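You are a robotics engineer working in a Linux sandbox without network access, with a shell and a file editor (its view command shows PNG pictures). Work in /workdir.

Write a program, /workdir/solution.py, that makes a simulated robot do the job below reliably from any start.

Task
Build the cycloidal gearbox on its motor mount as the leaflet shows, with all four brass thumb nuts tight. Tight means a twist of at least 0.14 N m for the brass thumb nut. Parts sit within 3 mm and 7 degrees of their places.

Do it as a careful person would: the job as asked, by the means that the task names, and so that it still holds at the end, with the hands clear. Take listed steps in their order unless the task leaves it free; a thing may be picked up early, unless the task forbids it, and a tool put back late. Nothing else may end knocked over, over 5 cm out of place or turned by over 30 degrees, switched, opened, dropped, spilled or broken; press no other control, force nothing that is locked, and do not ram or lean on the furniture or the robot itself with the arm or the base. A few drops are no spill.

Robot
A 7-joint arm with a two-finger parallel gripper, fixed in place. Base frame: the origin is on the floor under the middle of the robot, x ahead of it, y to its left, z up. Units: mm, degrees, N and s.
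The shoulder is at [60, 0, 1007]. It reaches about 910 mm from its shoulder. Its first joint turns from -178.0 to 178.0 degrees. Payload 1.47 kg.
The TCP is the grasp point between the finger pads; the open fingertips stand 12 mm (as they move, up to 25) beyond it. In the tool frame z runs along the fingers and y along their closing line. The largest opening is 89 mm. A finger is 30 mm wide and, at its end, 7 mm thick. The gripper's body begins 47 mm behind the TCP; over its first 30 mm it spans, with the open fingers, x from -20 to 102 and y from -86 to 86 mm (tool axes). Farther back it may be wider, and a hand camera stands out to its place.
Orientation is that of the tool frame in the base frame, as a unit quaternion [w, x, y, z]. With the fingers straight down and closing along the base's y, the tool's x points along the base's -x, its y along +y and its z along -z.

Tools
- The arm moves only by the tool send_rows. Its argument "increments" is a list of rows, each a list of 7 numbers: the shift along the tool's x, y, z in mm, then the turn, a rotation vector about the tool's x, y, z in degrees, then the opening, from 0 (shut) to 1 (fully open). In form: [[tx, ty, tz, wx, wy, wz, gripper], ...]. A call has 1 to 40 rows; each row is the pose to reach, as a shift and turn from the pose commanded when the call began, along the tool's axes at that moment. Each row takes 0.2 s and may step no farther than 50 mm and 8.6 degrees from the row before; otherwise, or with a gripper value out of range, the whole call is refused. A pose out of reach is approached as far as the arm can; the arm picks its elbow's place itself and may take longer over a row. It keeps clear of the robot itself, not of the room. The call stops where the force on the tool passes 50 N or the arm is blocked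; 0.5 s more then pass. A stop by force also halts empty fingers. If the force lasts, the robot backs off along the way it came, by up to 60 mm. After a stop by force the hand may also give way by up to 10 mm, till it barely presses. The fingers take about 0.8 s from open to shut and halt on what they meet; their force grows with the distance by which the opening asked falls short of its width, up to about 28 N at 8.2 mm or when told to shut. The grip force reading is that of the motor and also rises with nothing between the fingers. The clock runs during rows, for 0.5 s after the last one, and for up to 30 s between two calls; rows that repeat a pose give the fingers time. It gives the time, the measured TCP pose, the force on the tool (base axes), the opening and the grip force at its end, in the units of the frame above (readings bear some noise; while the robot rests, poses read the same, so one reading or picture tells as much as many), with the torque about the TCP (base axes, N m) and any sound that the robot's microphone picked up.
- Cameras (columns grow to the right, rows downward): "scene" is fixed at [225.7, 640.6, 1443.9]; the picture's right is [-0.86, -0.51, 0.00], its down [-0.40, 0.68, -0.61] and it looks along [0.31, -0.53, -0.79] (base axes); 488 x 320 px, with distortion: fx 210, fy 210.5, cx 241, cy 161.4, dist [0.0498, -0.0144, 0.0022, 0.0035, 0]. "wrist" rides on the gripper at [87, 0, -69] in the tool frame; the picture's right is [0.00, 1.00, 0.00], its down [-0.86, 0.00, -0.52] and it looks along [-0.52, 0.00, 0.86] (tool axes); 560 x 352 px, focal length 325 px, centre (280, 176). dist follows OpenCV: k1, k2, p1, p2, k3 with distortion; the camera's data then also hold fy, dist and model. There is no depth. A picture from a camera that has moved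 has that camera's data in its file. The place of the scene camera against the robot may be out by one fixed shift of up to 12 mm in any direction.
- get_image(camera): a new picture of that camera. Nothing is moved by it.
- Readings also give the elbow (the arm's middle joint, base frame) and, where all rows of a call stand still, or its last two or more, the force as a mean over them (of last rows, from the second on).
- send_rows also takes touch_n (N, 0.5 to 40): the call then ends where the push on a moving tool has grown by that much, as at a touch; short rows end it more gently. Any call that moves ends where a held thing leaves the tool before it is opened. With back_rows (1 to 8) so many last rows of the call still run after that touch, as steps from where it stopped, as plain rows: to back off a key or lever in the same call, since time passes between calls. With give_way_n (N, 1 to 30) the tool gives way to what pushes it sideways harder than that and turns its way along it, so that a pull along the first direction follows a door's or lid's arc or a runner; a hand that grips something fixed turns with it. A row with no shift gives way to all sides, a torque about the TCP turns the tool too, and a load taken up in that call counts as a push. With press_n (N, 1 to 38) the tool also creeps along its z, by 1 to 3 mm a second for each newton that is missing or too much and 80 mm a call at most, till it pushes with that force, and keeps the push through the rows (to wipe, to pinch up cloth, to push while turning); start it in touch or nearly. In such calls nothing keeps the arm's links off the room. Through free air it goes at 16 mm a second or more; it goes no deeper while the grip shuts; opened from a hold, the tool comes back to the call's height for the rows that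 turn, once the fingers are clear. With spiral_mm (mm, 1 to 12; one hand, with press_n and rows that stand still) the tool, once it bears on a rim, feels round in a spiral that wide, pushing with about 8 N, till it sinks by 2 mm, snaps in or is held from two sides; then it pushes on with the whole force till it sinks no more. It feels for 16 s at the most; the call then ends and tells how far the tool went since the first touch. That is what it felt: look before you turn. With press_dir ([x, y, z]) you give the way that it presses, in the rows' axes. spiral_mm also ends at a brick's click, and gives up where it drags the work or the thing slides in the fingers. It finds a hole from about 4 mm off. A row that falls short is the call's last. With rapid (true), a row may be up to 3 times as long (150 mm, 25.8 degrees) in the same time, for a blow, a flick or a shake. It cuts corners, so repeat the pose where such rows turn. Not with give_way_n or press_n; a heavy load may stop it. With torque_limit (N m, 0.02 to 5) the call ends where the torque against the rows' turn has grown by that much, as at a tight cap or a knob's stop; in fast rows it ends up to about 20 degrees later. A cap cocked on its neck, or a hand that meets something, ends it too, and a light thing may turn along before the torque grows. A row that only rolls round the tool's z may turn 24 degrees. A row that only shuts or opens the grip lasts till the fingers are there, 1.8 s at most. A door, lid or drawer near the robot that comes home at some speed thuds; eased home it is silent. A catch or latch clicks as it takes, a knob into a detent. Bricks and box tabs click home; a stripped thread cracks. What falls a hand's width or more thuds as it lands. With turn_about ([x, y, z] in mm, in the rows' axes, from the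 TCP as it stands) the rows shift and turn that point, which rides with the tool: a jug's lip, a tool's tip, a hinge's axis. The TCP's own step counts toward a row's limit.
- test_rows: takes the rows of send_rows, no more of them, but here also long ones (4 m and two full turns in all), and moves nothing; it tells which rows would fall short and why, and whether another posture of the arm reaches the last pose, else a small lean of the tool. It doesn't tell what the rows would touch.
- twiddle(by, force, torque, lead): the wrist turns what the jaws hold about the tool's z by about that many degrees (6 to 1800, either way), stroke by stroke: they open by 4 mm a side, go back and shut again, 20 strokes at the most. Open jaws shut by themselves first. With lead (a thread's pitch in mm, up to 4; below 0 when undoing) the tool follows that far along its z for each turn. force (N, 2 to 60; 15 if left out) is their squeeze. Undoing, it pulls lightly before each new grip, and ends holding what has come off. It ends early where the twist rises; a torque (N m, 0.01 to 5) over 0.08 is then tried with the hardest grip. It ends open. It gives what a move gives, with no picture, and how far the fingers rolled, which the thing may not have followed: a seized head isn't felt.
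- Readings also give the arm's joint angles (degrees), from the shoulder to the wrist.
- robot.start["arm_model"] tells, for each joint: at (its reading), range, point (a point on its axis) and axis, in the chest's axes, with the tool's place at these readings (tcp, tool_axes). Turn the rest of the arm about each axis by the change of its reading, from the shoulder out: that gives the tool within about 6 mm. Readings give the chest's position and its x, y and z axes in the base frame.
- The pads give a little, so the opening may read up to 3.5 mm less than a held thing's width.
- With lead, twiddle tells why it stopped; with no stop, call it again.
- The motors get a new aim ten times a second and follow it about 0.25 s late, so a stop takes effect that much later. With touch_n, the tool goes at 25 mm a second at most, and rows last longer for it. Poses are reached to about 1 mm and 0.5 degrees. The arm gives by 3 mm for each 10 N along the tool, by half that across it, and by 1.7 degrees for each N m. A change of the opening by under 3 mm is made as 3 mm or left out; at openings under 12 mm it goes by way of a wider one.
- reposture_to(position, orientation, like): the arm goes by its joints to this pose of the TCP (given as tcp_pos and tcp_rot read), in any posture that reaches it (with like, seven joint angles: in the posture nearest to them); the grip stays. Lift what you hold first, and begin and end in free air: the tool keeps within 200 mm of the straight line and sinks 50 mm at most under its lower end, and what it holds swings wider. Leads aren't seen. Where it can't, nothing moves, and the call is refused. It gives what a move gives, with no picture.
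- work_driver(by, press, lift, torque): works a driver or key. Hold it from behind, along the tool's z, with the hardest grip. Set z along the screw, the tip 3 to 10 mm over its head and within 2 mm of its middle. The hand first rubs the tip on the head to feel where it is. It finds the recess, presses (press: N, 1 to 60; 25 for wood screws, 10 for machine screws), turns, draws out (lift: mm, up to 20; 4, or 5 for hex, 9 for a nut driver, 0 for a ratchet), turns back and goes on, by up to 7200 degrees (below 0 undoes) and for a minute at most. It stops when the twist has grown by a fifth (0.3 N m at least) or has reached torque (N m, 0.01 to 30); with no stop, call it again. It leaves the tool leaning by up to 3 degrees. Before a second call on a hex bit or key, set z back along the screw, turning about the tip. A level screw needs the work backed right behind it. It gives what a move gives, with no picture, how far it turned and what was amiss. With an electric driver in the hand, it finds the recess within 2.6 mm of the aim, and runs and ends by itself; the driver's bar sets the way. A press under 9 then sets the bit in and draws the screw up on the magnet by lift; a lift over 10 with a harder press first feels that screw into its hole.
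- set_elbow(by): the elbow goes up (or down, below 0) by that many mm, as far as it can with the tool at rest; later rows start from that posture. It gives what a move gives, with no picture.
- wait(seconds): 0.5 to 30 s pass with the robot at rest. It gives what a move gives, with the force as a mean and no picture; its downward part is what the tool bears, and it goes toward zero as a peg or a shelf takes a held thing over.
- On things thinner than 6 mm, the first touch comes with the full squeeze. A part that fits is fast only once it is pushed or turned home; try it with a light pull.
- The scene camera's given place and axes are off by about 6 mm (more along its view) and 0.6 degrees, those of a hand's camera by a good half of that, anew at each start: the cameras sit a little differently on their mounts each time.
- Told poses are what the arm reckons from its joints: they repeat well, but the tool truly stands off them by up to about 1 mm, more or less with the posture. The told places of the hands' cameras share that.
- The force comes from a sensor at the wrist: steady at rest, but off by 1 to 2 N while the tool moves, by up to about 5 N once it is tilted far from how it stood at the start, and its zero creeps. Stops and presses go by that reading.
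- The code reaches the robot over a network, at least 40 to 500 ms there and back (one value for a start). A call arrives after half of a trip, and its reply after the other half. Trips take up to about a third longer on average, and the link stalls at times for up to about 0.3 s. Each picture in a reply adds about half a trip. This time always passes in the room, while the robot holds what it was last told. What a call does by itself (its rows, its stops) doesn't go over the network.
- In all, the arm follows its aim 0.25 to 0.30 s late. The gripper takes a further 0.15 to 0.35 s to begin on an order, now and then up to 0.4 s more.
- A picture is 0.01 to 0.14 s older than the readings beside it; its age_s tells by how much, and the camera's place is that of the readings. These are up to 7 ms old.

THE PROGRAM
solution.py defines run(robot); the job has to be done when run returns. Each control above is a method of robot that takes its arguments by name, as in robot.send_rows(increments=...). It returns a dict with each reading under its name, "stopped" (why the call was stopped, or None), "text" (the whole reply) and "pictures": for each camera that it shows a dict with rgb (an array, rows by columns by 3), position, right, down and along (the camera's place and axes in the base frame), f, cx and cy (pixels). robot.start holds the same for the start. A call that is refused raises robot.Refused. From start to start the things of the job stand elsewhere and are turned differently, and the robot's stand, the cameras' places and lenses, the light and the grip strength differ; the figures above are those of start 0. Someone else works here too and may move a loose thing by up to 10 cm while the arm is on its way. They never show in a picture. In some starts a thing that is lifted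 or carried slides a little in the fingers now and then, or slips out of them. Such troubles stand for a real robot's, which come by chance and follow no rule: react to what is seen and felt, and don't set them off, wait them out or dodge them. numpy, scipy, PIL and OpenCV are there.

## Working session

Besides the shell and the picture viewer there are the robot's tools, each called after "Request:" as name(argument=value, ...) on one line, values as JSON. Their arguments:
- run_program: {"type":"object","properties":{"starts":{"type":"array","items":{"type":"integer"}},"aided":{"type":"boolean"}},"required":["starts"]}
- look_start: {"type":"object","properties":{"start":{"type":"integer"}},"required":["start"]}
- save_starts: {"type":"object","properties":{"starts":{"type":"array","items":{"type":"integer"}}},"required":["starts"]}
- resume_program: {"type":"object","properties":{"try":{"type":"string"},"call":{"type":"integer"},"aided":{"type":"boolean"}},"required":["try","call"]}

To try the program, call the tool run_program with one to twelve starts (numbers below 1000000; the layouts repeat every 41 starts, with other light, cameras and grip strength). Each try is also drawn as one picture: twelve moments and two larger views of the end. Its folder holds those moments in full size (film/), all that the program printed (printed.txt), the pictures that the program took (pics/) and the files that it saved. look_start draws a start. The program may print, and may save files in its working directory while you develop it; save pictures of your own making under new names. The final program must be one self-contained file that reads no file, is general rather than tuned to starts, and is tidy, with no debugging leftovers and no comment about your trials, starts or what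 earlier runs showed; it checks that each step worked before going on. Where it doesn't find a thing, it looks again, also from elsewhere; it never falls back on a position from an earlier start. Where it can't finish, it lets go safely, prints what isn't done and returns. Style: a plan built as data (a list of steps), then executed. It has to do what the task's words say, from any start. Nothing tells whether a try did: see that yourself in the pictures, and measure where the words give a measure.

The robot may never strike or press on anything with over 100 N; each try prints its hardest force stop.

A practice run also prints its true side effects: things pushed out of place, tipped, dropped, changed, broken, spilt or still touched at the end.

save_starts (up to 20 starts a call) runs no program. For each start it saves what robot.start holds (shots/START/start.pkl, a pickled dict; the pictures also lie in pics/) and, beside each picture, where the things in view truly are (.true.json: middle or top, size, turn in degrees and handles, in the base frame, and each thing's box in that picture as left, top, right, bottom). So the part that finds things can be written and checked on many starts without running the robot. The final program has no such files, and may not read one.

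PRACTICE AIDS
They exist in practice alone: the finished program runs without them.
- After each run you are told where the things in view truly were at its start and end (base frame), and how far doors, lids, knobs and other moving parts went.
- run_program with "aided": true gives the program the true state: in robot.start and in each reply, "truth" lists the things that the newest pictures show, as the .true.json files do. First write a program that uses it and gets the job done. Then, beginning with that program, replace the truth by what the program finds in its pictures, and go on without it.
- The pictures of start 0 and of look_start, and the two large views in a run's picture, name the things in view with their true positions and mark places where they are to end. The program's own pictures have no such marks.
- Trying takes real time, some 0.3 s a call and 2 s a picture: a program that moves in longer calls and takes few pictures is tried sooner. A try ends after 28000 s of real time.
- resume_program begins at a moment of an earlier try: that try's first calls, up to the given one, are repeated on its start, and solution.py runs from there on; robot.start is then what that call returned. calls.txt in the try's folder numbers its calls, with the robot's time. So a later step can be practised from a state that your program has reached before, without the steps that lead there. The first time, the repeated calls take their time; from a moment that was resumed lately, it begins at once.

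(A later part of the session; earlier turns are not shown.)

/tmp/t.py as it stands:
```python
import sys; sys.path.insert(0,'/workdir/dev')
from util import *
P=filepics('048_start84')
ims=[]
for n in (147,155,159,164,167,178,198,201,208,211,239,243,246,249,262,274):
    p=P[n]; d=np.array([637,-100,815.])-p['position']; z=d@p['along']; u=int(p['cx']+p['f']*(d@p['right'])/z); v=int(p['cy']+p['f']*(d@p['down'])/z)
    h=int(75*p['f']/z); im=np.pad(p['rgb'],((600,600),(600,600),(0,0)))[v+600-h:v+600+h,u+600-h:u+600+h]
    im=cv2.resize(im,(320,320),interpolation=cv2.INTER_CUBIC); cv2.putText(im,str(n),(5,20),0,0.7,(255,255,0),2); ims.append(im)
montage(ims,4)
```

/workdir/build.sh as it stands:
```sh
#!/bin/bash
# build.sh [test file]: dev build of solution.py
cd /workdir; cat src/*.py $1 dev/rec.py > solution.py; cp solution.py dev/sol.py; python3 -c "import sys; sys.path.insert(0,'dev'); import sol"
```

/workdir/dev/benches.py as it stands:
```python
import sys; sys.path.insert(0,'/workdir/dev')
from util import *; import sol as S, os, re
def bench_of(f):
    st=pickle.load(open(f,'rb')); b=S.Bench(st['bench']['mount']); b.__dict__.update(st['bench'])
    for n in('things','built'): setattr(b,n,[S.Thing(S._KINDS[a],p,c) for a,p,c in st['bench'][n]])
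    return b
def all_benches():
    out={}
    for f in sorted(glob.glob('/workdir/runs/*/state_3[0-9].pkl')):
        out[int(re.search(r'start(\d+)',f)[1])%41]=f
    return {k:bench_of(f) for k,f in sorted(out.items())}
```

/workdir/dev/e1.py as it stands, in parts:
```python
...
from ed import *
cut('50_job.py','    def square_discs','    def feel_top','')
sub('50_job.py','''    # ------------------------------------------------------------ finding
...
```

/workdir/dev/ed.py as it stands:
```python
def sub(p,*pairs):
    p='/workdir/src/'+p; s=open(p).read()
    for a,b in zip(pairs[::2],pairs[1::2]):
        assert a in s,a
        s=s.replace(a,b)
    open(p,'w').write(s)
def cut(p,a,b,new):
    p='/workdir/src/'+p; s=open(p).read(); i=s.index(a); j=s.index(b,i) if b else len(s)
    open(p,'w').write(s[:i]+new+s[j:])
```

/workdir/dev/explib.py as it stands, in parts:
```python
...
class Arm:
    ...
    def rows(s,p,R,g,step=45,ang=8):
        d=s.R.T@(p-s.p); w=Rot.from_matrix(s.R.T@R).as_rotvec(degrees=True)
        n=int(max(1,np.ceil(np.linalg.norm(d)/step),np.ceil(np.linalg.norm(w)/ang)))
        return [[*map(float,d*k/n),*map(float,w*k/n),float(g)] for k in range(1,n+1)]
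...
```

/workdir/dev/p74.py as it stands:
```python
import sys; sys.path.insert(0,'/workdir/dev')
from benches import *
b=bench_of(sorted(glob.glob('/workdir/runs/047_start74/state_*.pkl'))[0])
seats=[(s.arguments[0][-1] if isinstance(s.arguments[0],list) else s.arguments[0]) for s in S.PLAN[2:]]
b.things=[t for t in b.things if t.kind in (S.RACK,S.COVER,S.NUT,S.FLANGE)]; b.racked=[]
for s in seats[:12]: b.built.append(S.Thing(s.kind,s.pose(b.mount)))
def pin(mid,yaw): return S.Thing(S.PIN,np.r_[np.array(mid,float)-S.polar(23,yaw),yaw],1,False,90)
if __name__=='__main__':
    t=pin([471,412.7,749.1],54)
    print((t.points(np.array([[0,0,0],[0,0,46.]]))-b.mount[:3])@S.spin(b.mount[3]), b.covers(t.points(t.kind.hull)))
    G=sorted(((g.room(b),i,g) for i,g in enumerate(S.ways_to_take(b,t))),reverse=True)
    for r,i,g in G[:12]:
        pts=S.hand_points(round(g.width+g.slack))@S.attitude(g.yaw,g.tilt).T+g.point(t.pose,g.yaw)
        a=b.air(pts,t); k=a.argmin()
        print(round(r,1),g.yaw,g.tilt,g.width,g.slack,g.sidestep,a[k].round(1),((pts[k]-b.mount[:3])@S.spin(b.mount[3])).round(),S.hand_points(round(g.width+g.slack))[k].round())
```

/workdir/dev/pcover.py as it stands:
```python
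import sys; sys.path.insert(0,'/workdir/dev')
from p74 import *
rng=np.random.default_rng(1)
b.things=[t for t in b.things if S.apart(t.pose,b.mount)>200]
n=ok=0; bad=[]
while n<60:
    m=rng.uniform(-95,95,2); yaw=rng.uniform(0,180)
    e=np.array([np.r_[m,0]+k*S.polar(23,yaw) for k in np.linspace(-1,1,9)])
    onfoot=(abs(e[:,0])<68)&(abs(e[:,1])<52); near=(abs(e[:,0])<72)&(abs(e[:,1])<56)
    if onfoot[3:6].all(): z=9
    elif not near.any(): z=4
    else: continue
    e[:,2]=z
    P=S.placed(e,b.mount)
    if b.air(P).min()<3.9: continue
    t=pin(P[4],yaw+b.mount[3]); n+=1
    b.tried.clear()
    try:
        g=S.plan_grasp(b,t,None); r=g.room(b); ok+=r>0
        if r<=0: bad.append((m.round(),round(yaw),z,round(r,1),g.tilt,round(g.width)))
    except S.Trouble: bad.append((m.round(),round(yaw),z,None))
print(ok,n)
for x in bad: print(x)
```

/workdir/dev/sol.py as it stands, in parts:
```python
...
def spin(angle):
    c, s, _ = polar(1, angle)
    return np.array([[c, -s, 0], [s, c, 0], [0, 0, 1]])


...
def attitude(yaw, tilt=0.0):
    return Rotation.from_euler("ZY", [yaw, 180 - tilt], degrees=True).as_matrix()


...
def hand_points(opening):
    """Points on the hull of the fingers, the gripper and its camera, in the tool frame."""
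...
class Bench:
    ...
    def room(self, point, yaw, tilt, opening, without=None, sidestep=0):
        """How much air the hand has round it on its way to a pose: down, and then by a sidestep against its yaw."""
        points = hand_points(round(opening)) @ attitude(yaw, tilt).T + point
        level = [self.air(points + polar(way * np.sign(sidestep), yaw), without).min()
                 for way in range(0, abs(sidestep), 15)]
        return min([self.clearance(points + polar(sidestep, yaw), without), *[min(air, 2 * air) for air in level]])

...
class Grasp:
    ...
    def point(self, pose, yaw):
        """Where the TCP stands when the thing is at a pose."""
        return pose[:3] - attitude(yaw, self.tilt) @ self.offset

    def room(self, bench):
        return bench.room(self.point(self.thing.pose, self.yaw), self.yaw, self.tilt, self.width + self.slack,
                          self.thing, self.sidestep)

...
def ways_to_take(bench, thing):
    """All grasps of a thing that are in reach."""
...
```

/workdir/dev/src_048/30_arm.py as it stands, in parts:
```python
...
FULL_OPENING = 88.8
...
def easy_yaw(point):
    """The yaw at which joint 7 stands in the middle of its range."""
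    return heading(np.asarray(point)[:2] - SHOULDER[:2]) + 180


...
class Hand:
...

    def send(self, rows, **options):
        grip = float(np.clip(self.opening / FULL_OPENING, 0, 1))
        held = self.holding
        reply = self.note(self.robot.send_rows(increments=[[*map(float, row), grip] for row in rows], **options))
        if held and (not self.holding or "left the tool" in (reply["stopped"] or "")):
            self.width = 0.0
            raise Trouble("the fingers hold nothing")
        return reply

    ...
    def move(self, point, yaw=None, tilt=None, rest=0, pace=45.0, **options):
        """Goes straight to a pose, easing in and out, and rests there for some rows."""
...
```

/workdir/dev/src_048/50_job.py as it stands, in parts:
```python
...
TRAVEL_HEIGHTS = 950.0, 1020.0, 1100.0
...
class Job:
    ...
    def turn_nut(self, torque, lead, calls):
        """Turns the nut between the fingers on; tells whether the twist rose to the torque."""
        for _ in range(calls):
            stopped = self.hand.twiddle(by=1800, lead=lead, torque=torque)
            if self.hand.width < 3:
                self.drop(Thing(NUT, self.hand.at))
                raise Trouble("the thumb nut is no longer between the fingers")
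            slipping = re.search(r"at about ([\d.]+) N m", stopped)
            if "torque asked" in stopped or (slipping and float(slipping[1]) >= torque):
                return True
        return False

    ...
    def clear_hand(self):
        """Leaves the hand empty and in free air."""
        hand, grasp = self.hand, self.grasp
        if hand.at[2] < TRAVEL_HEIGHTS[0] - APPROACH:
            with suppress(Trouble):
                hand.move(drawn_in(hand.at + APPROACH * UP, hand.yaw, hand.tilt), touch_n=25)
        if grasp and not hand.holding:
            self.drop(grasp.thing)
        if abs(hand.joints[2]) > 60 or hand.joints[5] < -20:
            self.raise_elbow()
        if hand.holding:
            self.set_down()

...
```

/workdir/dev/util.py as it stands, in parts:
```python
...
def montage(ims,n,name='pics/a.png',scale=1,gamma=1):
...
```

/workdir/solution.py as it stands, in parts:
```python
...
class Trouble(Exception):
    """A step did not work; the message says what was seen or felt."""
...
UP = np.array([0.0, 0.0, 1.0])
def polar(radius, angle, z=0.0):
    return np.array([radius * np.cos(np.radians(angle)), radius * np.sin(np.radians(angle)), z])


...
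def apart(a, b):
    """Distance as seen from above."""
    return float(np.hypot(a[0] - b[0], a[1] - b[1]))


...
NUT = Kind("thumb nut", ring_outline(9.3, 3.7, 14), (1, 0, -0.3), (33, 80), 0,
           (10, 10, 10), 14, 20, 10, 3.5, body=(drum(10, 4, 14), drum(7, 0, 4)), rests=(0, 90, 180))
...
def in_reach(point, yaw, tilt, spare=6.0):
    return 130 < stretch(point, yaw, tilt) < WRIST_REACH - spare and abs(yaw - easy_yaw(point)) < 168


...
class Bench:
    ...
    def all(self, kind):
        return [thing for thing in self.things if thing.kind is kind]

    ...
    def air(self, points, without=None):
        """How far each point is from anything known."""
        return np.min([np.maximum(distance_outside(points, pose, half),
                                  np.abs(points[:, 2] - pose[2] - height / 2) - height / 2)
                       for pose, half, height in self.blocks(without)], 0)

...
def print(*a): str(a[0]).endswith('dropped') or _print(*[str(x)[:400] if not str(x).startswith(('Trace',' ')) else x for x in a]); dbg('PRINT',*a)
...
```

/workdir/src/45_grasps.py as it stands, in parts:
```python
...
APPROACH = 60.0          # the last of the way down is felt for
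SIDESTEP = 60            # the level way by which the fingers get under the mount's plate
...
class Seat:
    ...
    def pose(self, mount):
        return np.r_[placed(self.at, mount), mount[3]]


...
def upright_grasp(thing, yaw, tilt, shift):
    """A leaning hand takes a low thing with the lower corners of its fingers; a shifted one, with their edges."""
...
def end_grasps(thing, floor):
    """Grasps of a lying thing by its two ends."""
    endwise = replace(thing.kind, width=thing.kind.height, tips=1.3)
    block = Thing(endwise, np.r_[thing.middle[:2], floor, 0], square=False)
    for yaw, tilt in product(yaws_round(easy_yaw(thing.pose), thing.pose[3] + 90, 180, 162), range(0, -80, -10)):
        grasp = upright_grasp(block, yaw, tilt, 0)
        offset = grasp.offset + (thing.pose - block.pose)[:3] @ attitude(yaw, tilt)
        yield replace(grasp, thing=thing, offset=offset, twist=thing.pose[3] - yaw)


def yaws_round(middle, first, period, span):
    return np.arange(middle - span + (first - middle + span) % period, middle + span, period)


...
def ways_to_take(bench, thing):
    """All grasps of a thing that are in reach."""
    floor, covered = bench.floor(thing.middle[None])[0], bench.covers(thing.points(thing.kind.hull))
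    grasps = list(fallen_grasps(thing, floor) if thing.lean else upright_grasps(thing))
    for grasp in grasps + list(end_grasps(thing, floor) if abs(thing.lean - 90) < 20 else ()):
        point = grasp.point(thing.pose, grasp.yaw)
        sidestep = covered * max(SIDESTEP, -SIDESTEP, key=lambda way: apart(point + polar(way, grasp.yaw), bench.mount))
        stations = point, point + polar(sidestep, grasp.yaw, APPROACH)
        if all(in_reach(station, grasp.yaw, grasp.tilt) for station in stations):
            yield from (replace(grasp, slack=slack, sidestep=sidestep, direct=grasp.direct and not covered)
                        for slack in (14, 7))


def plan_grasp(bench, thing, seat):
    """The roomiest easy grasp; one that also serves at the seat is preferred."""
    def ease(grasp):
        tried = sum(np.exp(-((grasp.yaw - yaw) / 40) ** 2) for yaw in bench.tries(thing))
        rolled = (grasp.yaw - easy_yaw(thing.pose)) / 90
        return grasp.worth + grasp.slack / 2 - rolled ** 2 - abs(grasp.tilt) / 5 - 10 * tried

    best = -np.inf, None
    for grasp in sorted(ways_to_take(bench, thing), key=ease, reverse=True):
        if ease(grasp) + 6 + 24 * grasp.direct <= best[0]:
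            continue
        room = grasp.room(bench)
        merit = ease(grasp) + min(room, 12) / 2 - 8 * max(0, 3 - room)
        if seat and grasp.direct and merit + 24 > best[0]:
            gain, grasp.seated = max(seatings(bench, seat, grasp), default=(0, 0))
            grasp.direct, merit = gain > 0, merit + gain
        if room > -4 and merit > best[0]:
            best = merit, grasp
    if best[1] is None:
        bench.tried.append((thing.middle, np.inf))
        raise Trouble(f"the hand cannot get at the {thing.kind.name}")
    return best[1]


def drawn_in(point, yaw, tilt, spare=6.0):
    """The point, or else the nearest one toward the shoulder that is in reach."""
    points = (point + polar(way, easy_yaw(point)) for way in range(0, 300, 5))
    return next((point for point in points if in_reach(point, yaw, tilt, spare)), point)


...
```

View /workdir/pics/a.png

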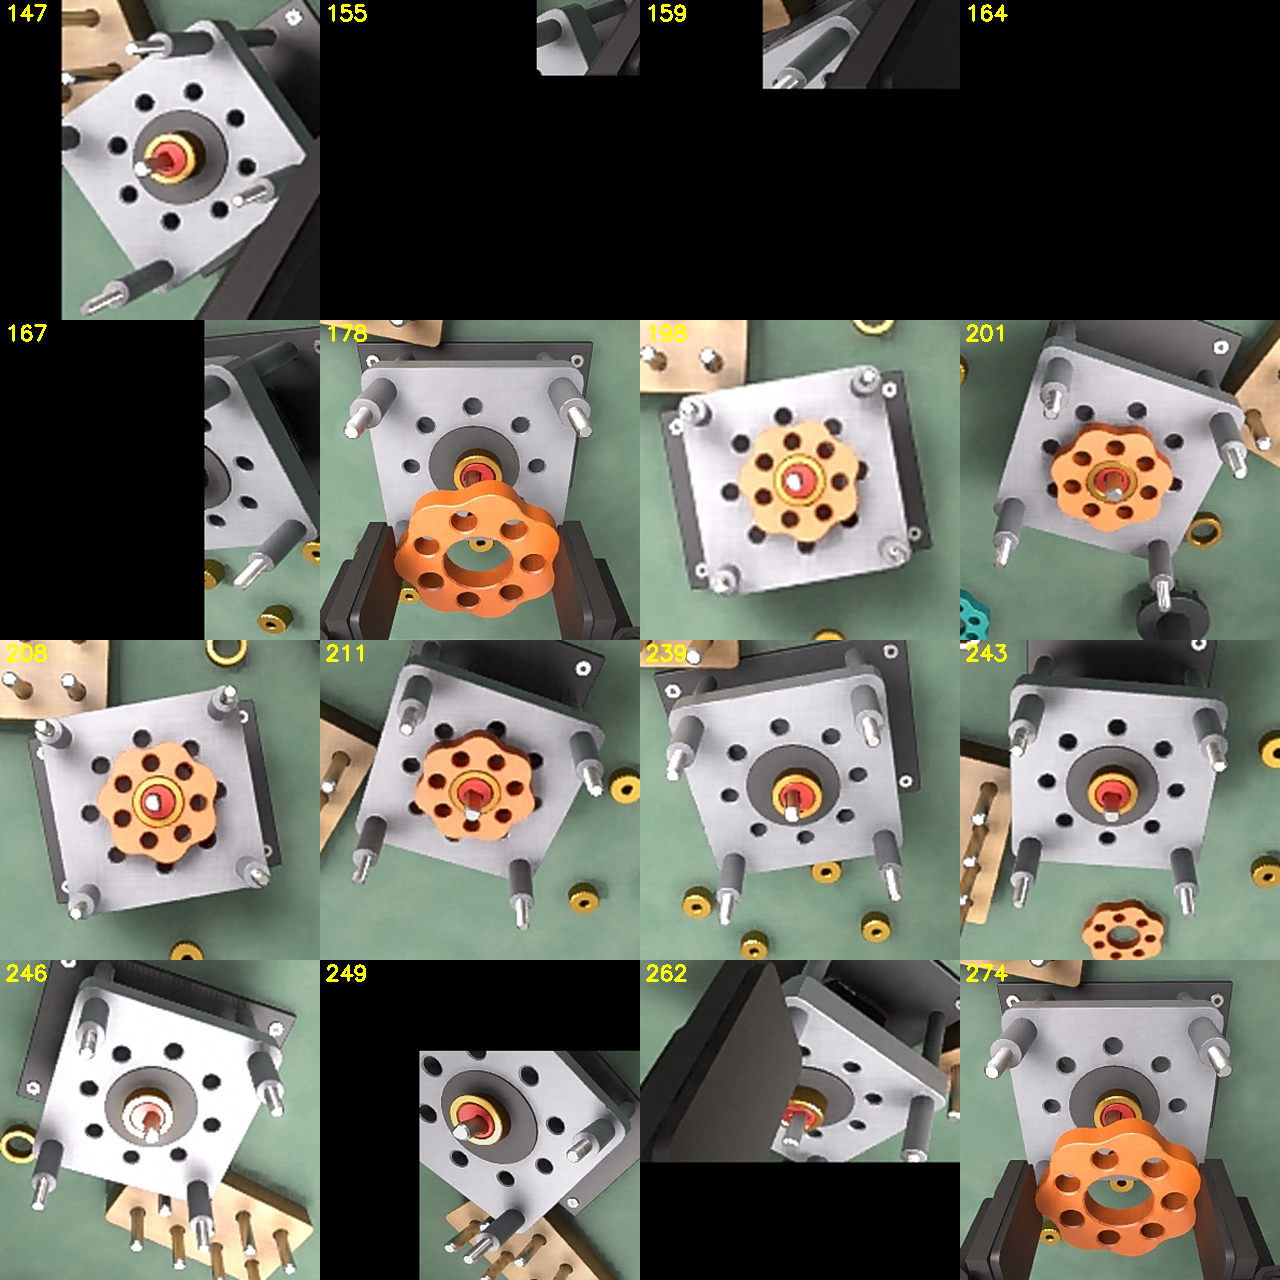

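```bash
cd /workdir && cat > dev/t_84.py <<'EOF'

SKIP=tuple(range(5,22)); DUMP=(1,3)
EOF
./build.sh dev/t_84.py
```

```text
(no output)
```

Request:
run_program(starts=[84], aided=true)

```text
start 84: the program ran to its end; ended at 299 s after 125 calls; force stops 0; side effects: none; picture: runs/049_start84/film.png
truly, at the start (base frame, mm): red cam middle [559.0, -426.0, 744.0], turned -95.0 degrees; bronze bush middle [720.0, -157.0, 744.0], turned 71.0 degrees; orange lobed disc middle [713.0, -339.0, 744.0], turned 167.0 degrees; blue cam middle [479.0, -277.0, 744.0], turned -172.0 degrees; bronze bush middle [540.0, -167.0, 744.0], turned 44.0 degrees; teal lobed disc middle [582.0, -295.0, 744.0], turned 59.0 degrees; steel ring pin middle [724.0, 21.0, 768.0], turned -102.0 degrees; steel ring pin middle [718.0, -9.0, 768.0], turned -102.0 degrees; steel ring pin middle [712.0, -38.0, 768.0], turned -102.0 degrees; steel ring pin middle [706.0, -68.0, 768.0], turned -102.0 degrees; steel ring pin middle [756.0, 14.0, 768.0], turned -102.0 degrees; steel ring pin middle [750.0, -15.0, 768.0], turned -102.0 degrees; steel ring pin middle [744.0, -45.0, 768.0], turned -102.0 degrees; steel ring pin middle [737.0, -74.0, 768.0], turned -102.0 degrees; dark output flange middle [726.0, -226.0, 766.0], turned 100.0 degrees; square gearbox cover middle [516.0, 150.0, 752.0], turned 112.0 degrees
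truly, at the end (base frame, mm): red cam middle [637.0, -101.0, 806.0], turned -90.0 degrees; bronze bush middle [720.0, -157.0, 744.0], turned 71.0 degrees; orange lobed disc middle [638.0, -101.0, 806.0], turned 166.0 degrees; blue cam middle [479.0, -277.0, 744.0], turned -172.0 degrees; bronze bush middle [637.0, -101.0, 806.0], turned 165.0 degrees; teal lobed disc middle [582.0, -295.0, 744.0], turned 59.0 degrees; steel ring pin middle [718.0, -9.0, 768.0], turned -102.0 degrees; steel ring pin middle [712.0, -38.0, 768.0], turned -102.0 degrees; steel ring pin middle [706.0, -68.0, 768.0], turned -102.0 degrees; steel ring pin middle [744.0, -45.0, 768.0], turned -102.0 degrees; steel ring pin middle [737.0, -74.0, 768.0], turned -102.0 degrees; dark output flange middle [726.0, -226.0, 766.0], turned 100.0 degrees; square gearbox cover middle [516.0, 150.0, 752.0], turned 112.0 degrees; brass thumb nut middle [543.0, -102.0, 747.0], turned 155.0 degrees; brass thumb nut middle [482.0, -40.0, 747.0], turned 103.0 degrees; brass thumb nut middle [484.0, -127.0, 747.0], turned 135.0 degrees
The gearbox is built and its four thumb nuts are tight.
real s 214 cpu 38
```

```bash
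cd /workdir && cp dev/final_048.py solution.py; d=$(ls -d runs/*_start84 | tail -1); echo $d; sed -n '/--- step 4/,$p' $d/log.txt | cut -c1-215
```

```text
runs/049_start84
@81 --- step 4 fit orange disc
@81 search [('orange', 0.0, 712, -339, 744, 0.91)]
   #82 send t217.0 [638.4, -102.2, 949.4] F[0.6, -0.5, -0.3] Mz0.0 w88.4 j3=13.4 j7=-5.8  
   #83 send t220.2 [705.9, -337.3, 949.6] F[0.4, -0.2, -0.2] Mz0.01 w88.4 j3=7.2 j7=-16.9  
@84 look 0.92
@84 A Up [ 712.08 -339.89  740.38   12.85]
@84 take [ 712.08 -339.89  740.38   12.85] roll 14.7 tilt -10 0.0 False room 25.39 70.6 [-2.18  0.   24.88] 0
   #85 send t223.1 [710.1, -338.8, 825.8] F[0.2, -0.5, 0.1] Mz0.02 w70.5 j3=5.8 j7=-14.2  
   #86 send t226.3 [709.9, -340.0, 765.1] F[0.1, -0.6, -0.2] Mz0.02 w70.5 j3=5.6 j7=-15.0 {'touch_n': 4} 
   #87 send t228.2 [709.9, -339.9, 765.4] F[0.1, -0.5, 1.8] Mz0.02 w57.7 j3=5.7 j7=-15.1  
   #88 send t229.8 [710.2, -340.1, 785.0] F[0.3, -0.3, -0.3] Mz0.01 w57.7 j3=5.7 j7=-15.0 {'touch_n': 15} 
   #89 send t231.2 [710.1, -339.9, 792.6] F[0.6, -0.6, -0.7] Mz0.01 w57.7 j3=5.7 j7=-15.0  
   #90 send t233.6 [492.2, -359.0, 793.7] F[0.3, -0.4, -0.4] Mz0.01 w57.7 j3=-0.9 j7=0.6  
   #91 send t235.0 [492.5, -358.8, 824.8] F[0.1, -0.5, -0.5] Mz0.01 w57.7 j3=-0.4 j7=-0.5  
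   #92 send t238.0 [490.8, -359.1, 773.5] F[0.1, -0.5, 0.0] Mz0.01 w57.7 j3=-0.5 j7=-0.9 {'touch_n': 4} 
   #93 send t239.7 [490.9, -359.2, 765.7] F[0.5, -0.2, -0.4] Mz0.0 w57.7 j3=-0.5 j7=-0.9 {'touch_n': 1.5} row 5: TOUCH
@93 set down [ 492.61 -360.51  740.68  -14.15] [-1.06 -0.05  0.67] roll 0.0 -10.0 [-39.3, 29.1, -0.5, 117.4, 1.0, 23.3, -0.9]
   #94 send t241.1 [491.1, -359.3, 765.9] F[0.3, -0.2, -0.2] Mz0.01 w66.3 j3=-0.5 j7=-0.9  
   #95 send t243.0 [491.3, -359.5, 825.7] F[0.5, -0.2, -0.3] Mz-0.01 w66.3 j3=-1.2 j7=-0.4  
   #96 send t244.8 [491.4, -359.0, 940.4] F[0.4, -0.4, -0.1] Mz0.0 w66.3 j3=-1.7 j7=-0.6  
@96 search [('orange', 0, 493, -360, 744, 1.0)]
   #97 send t246.1 [491.3, -359.3, 949.9] F[0.1, -0.4, -0.1] Mz0.01 w88.4 j3=-1.9 j7=-0.3  
   #98 send t248.6 [493.2, -360.3, 950.5] F[0.4, -0.3, -0.5] Mz0.0 w88.4 j3=-0.7 j7=-12.8  
@99 look 0.93
@99 A Up [ 492.55 -360.66  740.     37.06]
@99 take [ 492.55 -360.66  740.     37.06] roll 12.6 tilt 0 0.0 True room 29.12 70.6 [ 0.   0.  24.1] 0
   #100 send t251.8 [493.0, -360.8, 823.6] F[0.4, -0.1, 0.0] Mz0.0 w70.5 j3=-1.2 j7=-13.1  
   #101 send t255.0 [492.6, -360.3, 764.3] F[0.2, -0.1, -0.5] Mz0.01 w70.5 j3=-1.1 j7=-13.2 {'touch_n': 4} 
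   #102 send t256.9 [492.5, -360.0, 764.3] F[0.3, -0.1, -0.2] Mz0.0 w56.7 j3=-1.1 j7=-13.3  
   #103 send t258.4 [492.4, -360.1, 784.4] F[0.3, -0.2, -0.1] Mz0.01 w56.7 j3=-1.2 j7=-13.2 {'touch_n': 15} 
   #104 send t260.5 [492.9, -359.9, 840.2] F[0.4, -0.3, -0.5] Mz0.0 w56.7 j3=-1.7 j7=-12.8  
   #105 send t262.6 [575.2, -210.7, 840.4] F[0.3, -0.5, -0.4] Mz0.0 w56.7 j3=8.3 j7=-18.8  
   #106 send t264.0 [575.2, -210.5, 888.9] F[0.0, -0.2, -0.5] Mz0.0 w56.7 j3=8.5 j7=-19.3  
   #107 send t266.7 [636.5, -102.2, 887.8] F[0.5, -0.1, -0.3] Mz0.01 w56.7 j3=11.1 j7=-6.6  
   #108 send t268.1 [636.7, -102.2, 882.8] F[0.2, -0.4, -0.1] Mz0.01 w56.7 j3=11.1 j7=-6.6  
@109 in hand 0.74 [ 0.59 -1.65  1.48 -0.29]
   #110 send t270.3 [637.5, -103.1, 843.6] F[0.3, -0.7, -0.6] Mz0.0 w56.7 j3=10.3 j7=-5.5  
   #111 send t272.4 [638.1, -102.8, 835.1] F[-0.3, -0.2, 0.6] Mz0.01 w56.7 j3=10.1 j7=-5.4 {'touch_n': 5.5} row 7: TOUCH
@111 offer [ 0.97 -0.65  8.62]
   #112 send t275.0 [638.9, -102.8, 835.0] F[-2.5, 0.3, 9.8] Mz0.03 w56.7 j3=10.1 j7=-5.5 {'press_n': 10.0, 'press_dir': [-1.1999844002027975e-05, -0.003999948000675991, 0.9999920001039986]} 
   #113 send t276.1 [638.7, -102.7, 835.0] F[1.6, -0.8, 4.7] Mz-0.01 w56.7 j3=10.1 j7=-5.3  
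   #114 send t277.3 [638.5, -102.8, 835.0] F[0.2, -0.1, 3.8] Mz0.0 w56.7 j3=10.1 j7=-5.5  
   #115 send t278.5 [638.5, -102.8, 835.0] F[1.1, -0.3, 2.4] Mz-0.01 w56.7 j3=10.1 j7=-5.4  
   #116 send t279.7 [638.4, -102.8, 835.0] F[-0.4, -0.3, 2.0] Mz0.01 w56.7 j3=10.1 j7=-5.4  
@116 pressed [ 1.27 -0.6   8.52]
   #117 send t285.4 [636.8, -99.8, 825.4] F[0.0, -0.7, 1.0] Mz0.0 w56.7 j3=9.7 j7=-5.0 {'press_n': 10.0, 'press_dir': [-5.999940000599995e-06, -0.001999980000199998, 0.9999980000199999], 'spiral_mm': 3} row 3: it sa
@117 spiral [-0.28  2.3  -1.08]
   #118 send t286.8 [637.2, -99.8, 825.5] F[-0.6, -3.6, 1.3] Mz0.01 w56.7 j3=9.8 j7=-5.0  
@118 nudge [0.  0.4 0.1] [ 3.6 -0.6  1.3]
   #119 send t288.0 [636.6, -99.7, 825.5] F[0.3, -3.8, 0.2] Mz0.01 w56.7 j3=9.8 j7=-5.1  
   #120 send t289.4 [636.8, -96.8, 825.4] F[0.3, -0.8, -0.2] Mz0.02 w62.9 j3=9.9 j7=-4.8  
   #121 send t291.4 [636.9, -96.9, 885.3] F[0.3, -0.4, -0.3] Mz0.01 w62.9 j3=10.5 j7=-6.0  
   #122 send t292.9 [637.7, -102.0, 885.3] F[0.2, -0.4, 0.0] Mz0.01 w35.6 j3=10.1 j7=-6.0  
   #123 send t295.6 [637.6, -102.1, 840.7] F[0.3, -0.2, 0.0] Mz0.01 w35.6 j3=9.5 j7=-5.6 {'touch_n': 3} 
   #124 send t297.5 [637.4, -102.0, 835.4] F[-0.1, -0.4, 0.2] Mz0.0 w35.6 j3=9.4 j7=-5.5 {'touch_n': 2} row 6: TOUCH
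@124 felt -0.14
   #125 send t298.7 [638.2, -102.4, 886.0] F[0.1, -0.2, 0.0] Mz0.01 w35.6 j3=9.9 j7=-6.6  
@125 PRINT The gearbox is built and its four thumb nuts are tight.
```

```bash
cd /workdir && cat > dev/probe.py <<'EOF'
import cv2, numpy as np
def run(robot):
    s=robot.start
    print({k:s.get(k) for k in ('time_s','tcp_pos','contact_force','moment','width','finger_force','stopped')})
    r=robot.get_image(camera='wrist'); cv2.imwrite('w.png',np.asarray(r['pictures']['wrist']['rgb'])[:,:,::-1])
    for t in r.get('truth') or []:
        if any(k in t['name'] for k in ('orange','red cam','bush')): print(t['name'],t['centre'],t.get('tilt'))
EOF
cp dev/probe.py solution.py
```

```text
(no output)
```

Request:
resume_program(try="048_start84", call=148, aided=true)

```text
start 84: the program ran to its end; ended at 344 s after 1 calls; force stops 0; side effects: gb disc0 is still touched; picture: runs/050_start84/film.png
truly, at the start (base frame, mm): red cam middle [559.0, -426.0, 744.0], turned -95.0 degrees; bronze bush middle [720.0, -157.0, 744.0], turned 71.0 degrees; orange lobed disc middle [713.0, -339.0, 744.0], turned 167.0 degrees; blue cam middle [479.0, -277.0, 744.0], turned -172.0 degrees; bronze bush middle [540.0, -167.0, 744.0], turned 44.0 degrees; teal lobed disc middle [582.0, -295.0, 744.0], turned 59.0 degrees; steel ring pin middle [724.0, 21.0, 768.0], turned -102.0 degrees; steel ring pin middle [718.0, -9.0, 768.0], turned -102.0 degrees; steel ring pin middle [712.0, -38.0, 768.0], turned -102.0 degrees; steel ring pin middle [706.0, -68.0, 768.0], turned -102.0 degrees; steel ring pin middle [756.0, 14.0, 768.0], turned -102.0 degrees; steel ring pin middle [750.0, -15.0, 768.0], turned -102.0 degrees; steel ring pin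 middle [744.0, -45.0, 768.0], turned -102.0 degrees; steel ring pin middle [737.0, -74.0, 768.0], turned -102.0 degrees; dark output flange middle [726.0, -226.0, 766.0], turned 100.0 degrees; square gearbox cover middle [516.0, 150.0, 752.0], turned 112.0 degrees
truly, at the end (base frame, mm): red cam middle [637.0, -102.0, 806.0], turned -96.0 degrees; bronze bush middle [720.0, -157.0, 744.0], turned 71.0 degrees; orange lobed disc middle [639.0, -103.0, 814.0], turned 163.0 degrees; blue cam middle [479.0, -277.0, 744.0], turned -172.0 degrees; bronze bush middle [637.0, -102.0, 806.0], turned 173.0 degrees; teal lobed disc middle [582.0, -295.0, 744.0], turned 59.0 degrees; steel ring pin middle [718.0, -9.0, 768.0], turned -102.0 degrees; steel ring pin middle [712.0, -38.0, 768.0], turned -102.0 degrees; steel ring pin middle [706.0, -68.0, 768.0], turned -102.0 degrees; steel ring pin middle [744.0, -45.0, 768.0], turned -102.0 degrees; steel ring pin middle [737.0, -74.0, 768.0], turned -102.0 degrees; dark output flange middle [726.0, -226.0, 766.0], turned 100.0 degrees; square gearbox cover middle [516.0, 150.0, 752.0], turned 112.0 degrees; brass thumb nut middle [543.0, -102.0, 747.0], turned 155.0 degrees; brass thumb nut middle [482.0, -40.0, 747.0], turned 103.0 degrees; brass thumb nut middle [484.0, -127.0, 747.0], turned 135.0 degrees
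{'time_s': 343.3, 'tcp_pos': [638.3, -101.6, 839.3], 'contact_force': [-0.2, 0.1, 0.6], 'moment': [0.09, 0.1, 0.01], 'width': 55.9, 'finger_force': 24.1, 'stopped': "stopped in row 4: the force on the tool changed by as much as was asked; the commanded pose now lies on the row's line, as far along as the tool got"}
red cam [637.0, -102.0, 807.0] 0
bronze bush [720.0, -157.0, 744.0] 0
orange lobed disc [639.0, -103.0, 814.0] 5
bronze bush [637.0, -102.0, 806.0] 0
```

Request:
resume_program(try="048_start84", call=150, aided=true)

```text
start 84: the program ran to its end; ended at 348 s after 1 calls; force stops 0; side effects: none; picture: runs/051_start84/film.png
truly, at the start (base frame, mm): red cam middle [559.0, -426.0, 744.0], turned -95.0 degrees; bronze bush middle [720.0, -157.0, 744.0], turned 71.0 degrees; orange lobed disc middle [713.0, -339.0, 744.0], turned 167.0 degrees; blue cam middle [479.0, -277.0, 744.0], turned -172.0 degrees; bronze bush middle [540.0, -167.0, 744.0], turned 44.0 degrees; teal lobed disc middle [582.0, -295.0, 744.0], turned 59.0 degrees; steel ring pin middle [724.0, 21.0, 768.0], turned -102.0 degrees; steel ring pin middle [718.0, -9.0, 768.0], turned -102.0 degrees; steel ring pin middle [712.0, -38.0, 768.0], turned -102.0 degrees; steel ring pin middle [706.0, -68.0, 768.0], turned -102.0 degrees; steel ring pin middle [756.0, 14.0, 768.0], turned -102.0 degrees; steel ring pin middle [750.0, -15.0, 768.0], turned -102.0 degrees; steel ring pin middle [744.0, -45.0, 768.0], turned -102.0 degrees; steel ring pin middle [737.0, -74.0, 768.0], turned -102.0 degrees; dark output flange middle [726.0, -226.0, 766.0], turned 100.0 degrees; square gearbox cover middle [516.0, 150.0, 752.0], turned 112.0 degrees
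truly, at the end (base frame, mm): red cam middle [637.0, -102.0, 807.0], turned -97.0 degrees; bronze bush middle [720.0, -157.0, 744.0], turned 71.0 degrees; orange lobed disc middle [638.0, -103.0, 806.0], turned 156.0 degrees; blue cam middle [479.0, -277.0, 744.0], turned -172.0 degrees; bronze bush middle [637.0, -102.0, 806.0], turned 166.0 degrees; teal lobed disc middle [582.0, -295.0, 744.0], turned 59.0 degrees; steel ring pin middle [718.0, -9.0, 768.0], turned -102.0 degrees; steel ring pin middle [712.0, -38.0, 768.0], turned -102.0 degrees; steel ring pin middle [706.0, -68.0, 768.0], turned -102.0 degrees; steel ring pin middle [744.0, -45.0, 768.0], turned -102.0 degrees; steel ring pin middle [737.0, -74.0, 768.0], turned -102.0 degrees; dark output flange middle [726.0, -226.0, 766.0], turned 100.0 degrees; square gearbox cover middle [516.0, 150.0, 752.0], turned 112.0 degrees; brass thumb nut middle [543.0, -102.0, 747.0], turned 155.0 degrees; brass thumb nut middle [482.0, -40.0, 747.0], turned 103.0 degrees; brass thumb nut middle [484.0, -127.0, 747.0], turned 135.0 degrees
{'time_s': 347.3, 'tcp_pos': [640.4, -99.5, 836.5], 'contact_force': [0.1, 2.3, -0.2], 'moment': [0.05, -0.01, 0.06], 'width': 6.8, 'finger_force': 27.5, 'stopped': "stopped in row 2: the force on the tool changed by as much as was asked; the commanded pose now lies on the row's line, as far along as the tool got"}
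red cam [637.0, -102.0, 807.0] 0
bronze bush [720.0, -157.0, 744.0] 0
orange lobed disc [638.0, -103.0, 806.0] 0
bronze bush [637.0, -102.0, 806.0] 0
```

```bash
cd /workdir && cp dev/final_048.py solution.py; ls -d runs/05*; python3 - <<'EOF'
import sys; sys.path.insert(0,'/workdir/dev')
from util import *
fs=['/workdir/runs/048_start84/pics/178_wrist.png','/workdir/runs/048_start84/pics/274_wrist.png']+sorted(glob.glob('/workdir/runs/05*/w.png'))
montage([cv2.imread(f)[:,:,::-1][60:352,120:440] for f in fs],2,scale=2)
EOF
```

```text
runs/050_start84
runs/051_start84
```

View /workdir/pics/a.png

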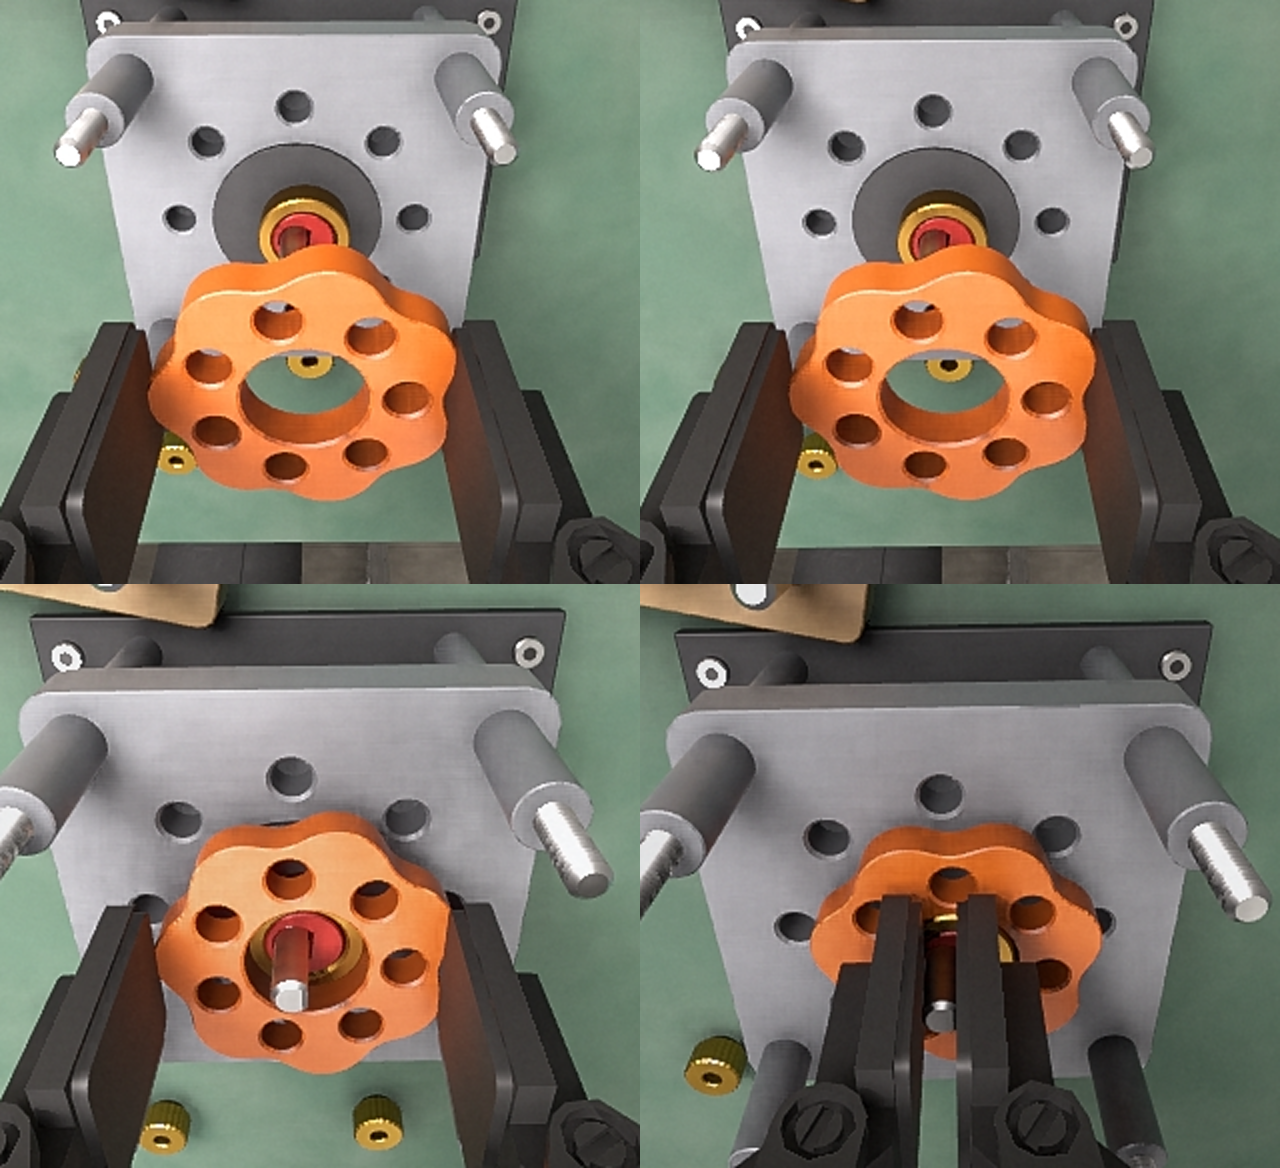

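```bash
cd /workdir && grep -h "touch_n': 25} .\+" runs/0[34]*/log.txt | cut -c1-170 | head; cat > /tmp/e.py <<'EOF'
import sys; sys.path.insert(0,'/workdir/dev')
from ed import *
sub('30_arm.py','''    def send(self, rows, **options):
        grip = float(np.clip(self.opening / FULL_OPENING, 0, 1))
        held = self.holding
''','''    def send(self, rows, **options):
        """Runs some rows. Fingers that lose their part open again, so that they do not hold on to something else."""
        grip = float(np.clip(self.opening / FULL_OPENING, 0, 1))
        held, width = self.holding, self.width
''','''        if held and (not self.holding or "left the tool" in (reply["stopped"] or "")):
            self.width = 0.0
            raise Trouble("the fingers hold nothing")
''','''        if held and (self.width < max(3, width - 7) or "left the tool" in (reply["stopped"] or "")):
            self.grip(width)
            raise Trouble("the part has left the fingers")
''')
sub('50_job.py','''        """Leaves the hand empty and in free air."""
        hand, grasp = self.hand, self.grasp
        if hand.at[2] < TRAVEL_HEIGHTS[0] - APPROACH:
            with suppress(Trouble):
                hand.move(drawn_in(hand.at + APPROACH * UP, hand.yaw, hand.tilt), touch_n=25)
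''','''        """Leaves the hand empty and in free air. What does not come up is let go."""
        hand, grasp = self.hand, self.grasp
        above = drawn_in(hand.at + APPROACH * UP, hand.yaw, hand.tilt)
        with suppress(Trouble):
            if above[2] < TRAVEL_HEIGHTS[0] and not hand.move(above, touch_n=20):
                hand.grip(hand.width + 6)
                hand.move(above, touch_n=20)
''','''            if self.hand.width < 3:
''','''            if self.hand.width < NUT.width - 5:
''')
sub('45_grasps.py','''    for yaw, tilt in product(yaws_round(easy_yaw(thing.pose), thing.pose[3] + 90, 180, 162), range(0, -80, -10)):
        grasp = upright_grasp(block, yaw, tilt, 0)
''','''    manners = [*product(range(0, -80, -10), (0,)), *product((-6, 0, 6), (-12, 12))]
    for yaw, (tilt, shift) in product(yaws_round(easy_yaw(thing.pose), thing.pose[3] + 90, 180, 162), manners):
        grasp = upright_grasp(block, yaw, tilt, shift)
''')
EOF
python3 /tmp/e.py && ./build.sh && cp dev/final_048.py solution.py && python3 dev/p74.py | head -6 && python3 /tmp/t.py >/dev/null; python3 dev/pcover.py; grep -h -A0 "left the tool" runs/04[47]*/log.txt | cut -c1-200 | head -30
```

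```text
[[-54.498 -34.74    8.918]
 [-61.699  10.693   8.918]] True
-6.8 144.0 -40 46 7 60 -3.4 [-40. -43.  37.] [15. 33.  8.]
-7.8 234.0 0 8.0 7 60 -3.9 [-44. -46.  56.] [-10.   8. -25.]
-8.0 234.0 0 8.0 7 -60 -3.9 [-33.  -8.  56.] [-20.  26. -25.]
-8.2 144.0 -50 46 7 60 -4.1 [-38. -40.  24.] [ 8. 30. 22.]
52 60
(array([ 18., -46.]), 151, 9, None)
(array([51.,  5.]), 27, 9, np.float64(-1.7), 0, 8)
(array([-27.,  27.]), 69, 9, None)
(array([ 47., -11.]), 38, 9, None)
(array([52.,  6.]), 110, 9, None)
(array([ 13., -65.]), 171, 4, -3.6, -62, 8)
(array([-13.,  35.]), 28, 9, None)
(array([-42.,  10.]), 100, 9, None)
   #200 send t453.7 [552.9, -220.0, 832.4] F[0.1, -0.2, 0.2] Mz0.0 w0.0 j3=14.0 j7=-15.9  row 5: the held thing left the tool
--
   #576 send t1815.9 [413.5, -78.3, 900.9] F[0.7, 0.5, -0.1] Mz-0.01 w0.0 j3=6.5 j7=88.1  row 6: the held thing left the tool
--
   #366 send t824.1 [503.4, 420.1, 919.9] F[0.2, 0.0, 0.1] Mz0.02 w0.0 j3=9.8 j7=-46.8  row 5: the held thing left the tool
--
   #251 send t524.5 [493.7, 2.8, 895.3] F[-0.2, 0.5, 0.1] Mz0.0 w0.0 j3=-5.1 j7=-14.6  row 11: the held thing left the tool
```

```bash
cd /workdir && cat > /tmp/t.py <<'EOF'
import sys; sys.path.insert(0,'/workdir/dev')
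from p74 import *
t=pin([471,412.7,749.1],54)
M=lambda p:((p[:3]-b.mount[:3])@S.spin(b.mount[3])).round()
print([(x.kind.name,M(x.pose)) for x in b.things])
for g in S.ways_to_take(b,t):
    if g.width==46 and g.slack==7 and abs(g.tilt)<7:
        H=S.hand_points(round(g.width+g.slack)); pts=H@S.attitude(g.yaw,g.tilt).T+g.point(t.pose,g.yaw)
        a=b.air(pts,t); k=a.argmin()
        print(round(g.room(b),1),round(S.replace(g,sidestep=0).room(b),1),g.yaw,g.tilt,g.offset.round(),g.sidestep,a[k].round(1),M(pts[k]),H[k].round())
EOF
python3 /tmp/t.py
```

```text
[('cover', array([-144.,  -64.,    0.])), ('pin rack', array([-87., 126.,   0.])), ('thumb nut', array([-304.,   51.,    0.])), ('thumb nut', array([-203.,   59.,    0.])), ('thumb nut', array([116.,  70.,   0.])), ('thumb nut', array([ 12., 120.,   0.])), ('output flange', array([119., -93.,   0.]))]
-9.0 -11.0 144.0 0 [ 0. 23. 21.] 60 -4.5 [-39. -40.   7.] [15. 30. 22.]
-14.1 -2.6 144.0 -6 [12. 23. 24.] 60 -2.6 [-24. -22.  84.] [ 52.  15. -47.]
-9.9 -15.0 144.0 -6 [-12.  23.  21.] 60 -4.9 [-40.  39.  67.] [ 20. -48. -34.]
-14.1 -1.7 144.0 0 [12. 23. 23.] 60 -1.7 [ 0.  2. 79.] [ 72.  -5. -47.]
-9.1 -15.0 144.0 0 [-12.  23.  23.] 60 -4.5 [39. 39. 79.] [ 92. -35. -47.]
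-13.1 -10.2 144.0 6 [12. 23. 21.] 60 -3.0 [-41. -37.  57.] [ 20.  28. -28.]
-12.3 -17.6 144.0 6 [-12.  23.  24.] 60 -4.6 [-41. -40.   9.] [ 0. 30. 22.]
-9.0 -11.0 324.0 0 [ -0. -23.  21.] -60 -4.5 [-39. -40.   7.] [-15. -30.  22.]
-9.2 -17.6 324.0 -6 [ 12. -23.  24.] -60 -4.6 [-41. -40.   9.] [  0. -30.  22.]
-13.1 -3.7 324.0 -6 [-12. -23.  21.] -60 -3.0 [-41. -37.  57.] [-20. -28. -28.]
-9.0 -15.0 324.0 0 [ 12. -23.  23.] -60 -4.5 [-41. -40.   9.] [  0. -30.  22.]
-14.1 -0.7 324.0 0 [-12. -23.  23.] -60 -0.7 [-46. -38.  59.] [-20. -28. -28.]
-9.9 -15.0 324.0 6 [ 12. -23.  21.] -60 -4.9 [-40.  39.  67.] [-20.  48. -34.]
-14.1 0.2 324.0 6 [-12. -23.  24.] -60 1.3 [-51. -39.  61.] [-20. -28. -28.]
```

```bash
cd /workdir && cat > /tmp/e.py <<'EOF'
import sys; sys.path.insert(0,'/workdir/dev')
from ed import *
cut('45_grasps.py','        sidestep = covered * max(','def plan_grasp','''        outward = max(SIDESTEP, -SIDESTEP, key=lambda way: apart(point + polar(way, grasp.yaw), bench.mount))
        for sidestep in (0, outward // 2, outward) if covered else (0,):
            stations = point, point + polar(sidestep, grasp.yaw, APPROACH)
            if all(in_reach(station, grasp.yaw, grasp.tilt) for station in stations):
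                yield from (replace(grasp, slack=slack, sidestep=sidestep, direct=grasp.direct and not covered)
                            for slack in (14, 7))


''')
EOF
python3 /tmp/e.py && ./build.sh && cp dev/final_048.py solution.py && python3 dev/p74.py | head -6; time python3 dev/pcover.py; grep -n -- "--- step\|PRINT\|=== state\|@.* lying" runs/047_start74/log.txt | cut -c1-150 | head -40; ls runs/047_start74/*.pkl runs/049_start84/*.pkl
```

```text
[[-54.498 -34.74    8.918]
 [-61.699  10.693   8.918]] True
0.3 324.0 6 46 14 0 2.5 [-51. -42.  62.] [-20. -31. -29.]
0.2 324.0 6 46 7 0 1.3 [-51. -39.  61.] [-20. -28. -28.]
-0.5 324.0 0 46 14 0 -0.5 [-45. -41.  61.] [-20. -31. -29.]
-0.7 324.0 0 46 7 0 -0.7 [-46. -38.  59.] [-20. -28. -28.]
52 60
(array([ 18., -46.]), 151, 9, None)
(array([51.,  5.]), 27, 9, -0.9, 0, 8)
(array([-27.,  27.]), 69, 9, None)
(array([ 47., -11.]), 38, 9, None)
(array([52.,  6.]), 110, 9, None)
(array([ 13., -65.]), 171, 4, -3.6, -62, 8)
(array([-13.,  35.]), 28, 9, None)
(array([-42.,  10.]), 100, 9, None)
1:@0 --- step 0 find the motor mount
19:@24 --- step 1 find the parts
27:@37 === state 37 done 2
28:@37 --- step 2 fit red cam
58:@59 --- step 3 fit bronze bush 1
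89:@82 --- step 4 fit orange disc
119:@105 --- step 5 fit blue cam
170:@144 --- step 6 fit bronze bush 2
198:@165 --- step 7 fit teal disc
234:@192 --- step 8 fit ring pin 1
259:@211 --- step 9 fit ring pin 2
293:@238 --- step 10 fit ring pin 3
318:@257 --- step 11 fit ring pin 4
376:@304 --- step 12 fit ring pin 5
407:@328 --- step 13 fit ring pin 6
440:@354 --- step 14 fit ring pin 7
456:@366 PRINT fit ring pin 7: the fingers hold nothing
493:@405 lying 0.87 [471.19 412.99 748.99] 54.0 90
494:@405 PRINT fit ring pin 7: the hand cannot get at the ring pin
513:@423 lying 0.91 [470.64 412.49 748.93] 54.0 90
514:@423 PRINT fit ring pin 7: the hand cannot get at the ring pin
533:@441 lying 0.89 [470.17 413.01 749.87] 54.0 90
534:@441 PRINT fit ring pin 7: the hand cannot get at the ring pin
556:@462 lying 0.89 [470.67 413.68 749.59] 54.0 90
557:@462 PRINT fit ring pin 7: the hand cannot get at the ring pin
587:@495 lying 0.57 [470.79 413.9  749.72] 54.0 90
588:@495 PRINT fit ring pin 7: the hand cannot get at the ring pin
646:@566 lying 0.58 [470.79 413.9  749.72] 54.0 90
647:@566 PRINT fit ring pin 7: the hand cannot get at the ring pin
748:@694 lying 0.85 [470.33 412.26 748.  ] 54.0 90
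749:@694 PRINT fit ring pin 7: the hand cannot get at the ring pin
784:@736 lying 0.57 [471.73 413.9  748.79] 52.0 90
785:@736 PRINT fit ring pin 7: the hand cannot get at the ring pin
820:@778 lying 0.82 [470.66 413.47 749.98] 52.0 90
821:@778 PRINT fit ring pin 7: the hand cannot get at the ring pin
822:@778 PRINT Not done: fit ring pin 7; fit ring pin 8; fit output flange; fit cover; screw on thumb nut 1; screw on thumb nut 2; screw on thumb nut 
runs/047_start74/rec.pkl
runs/047_start74/state_37.pkl
runs/049_start84/rec.pkl
runs/049_start84/state_37.pkl
runs/049_start84/state_81.pkl
real	2m33.266s
user	2m33.004s
sys	0m0.056s
```

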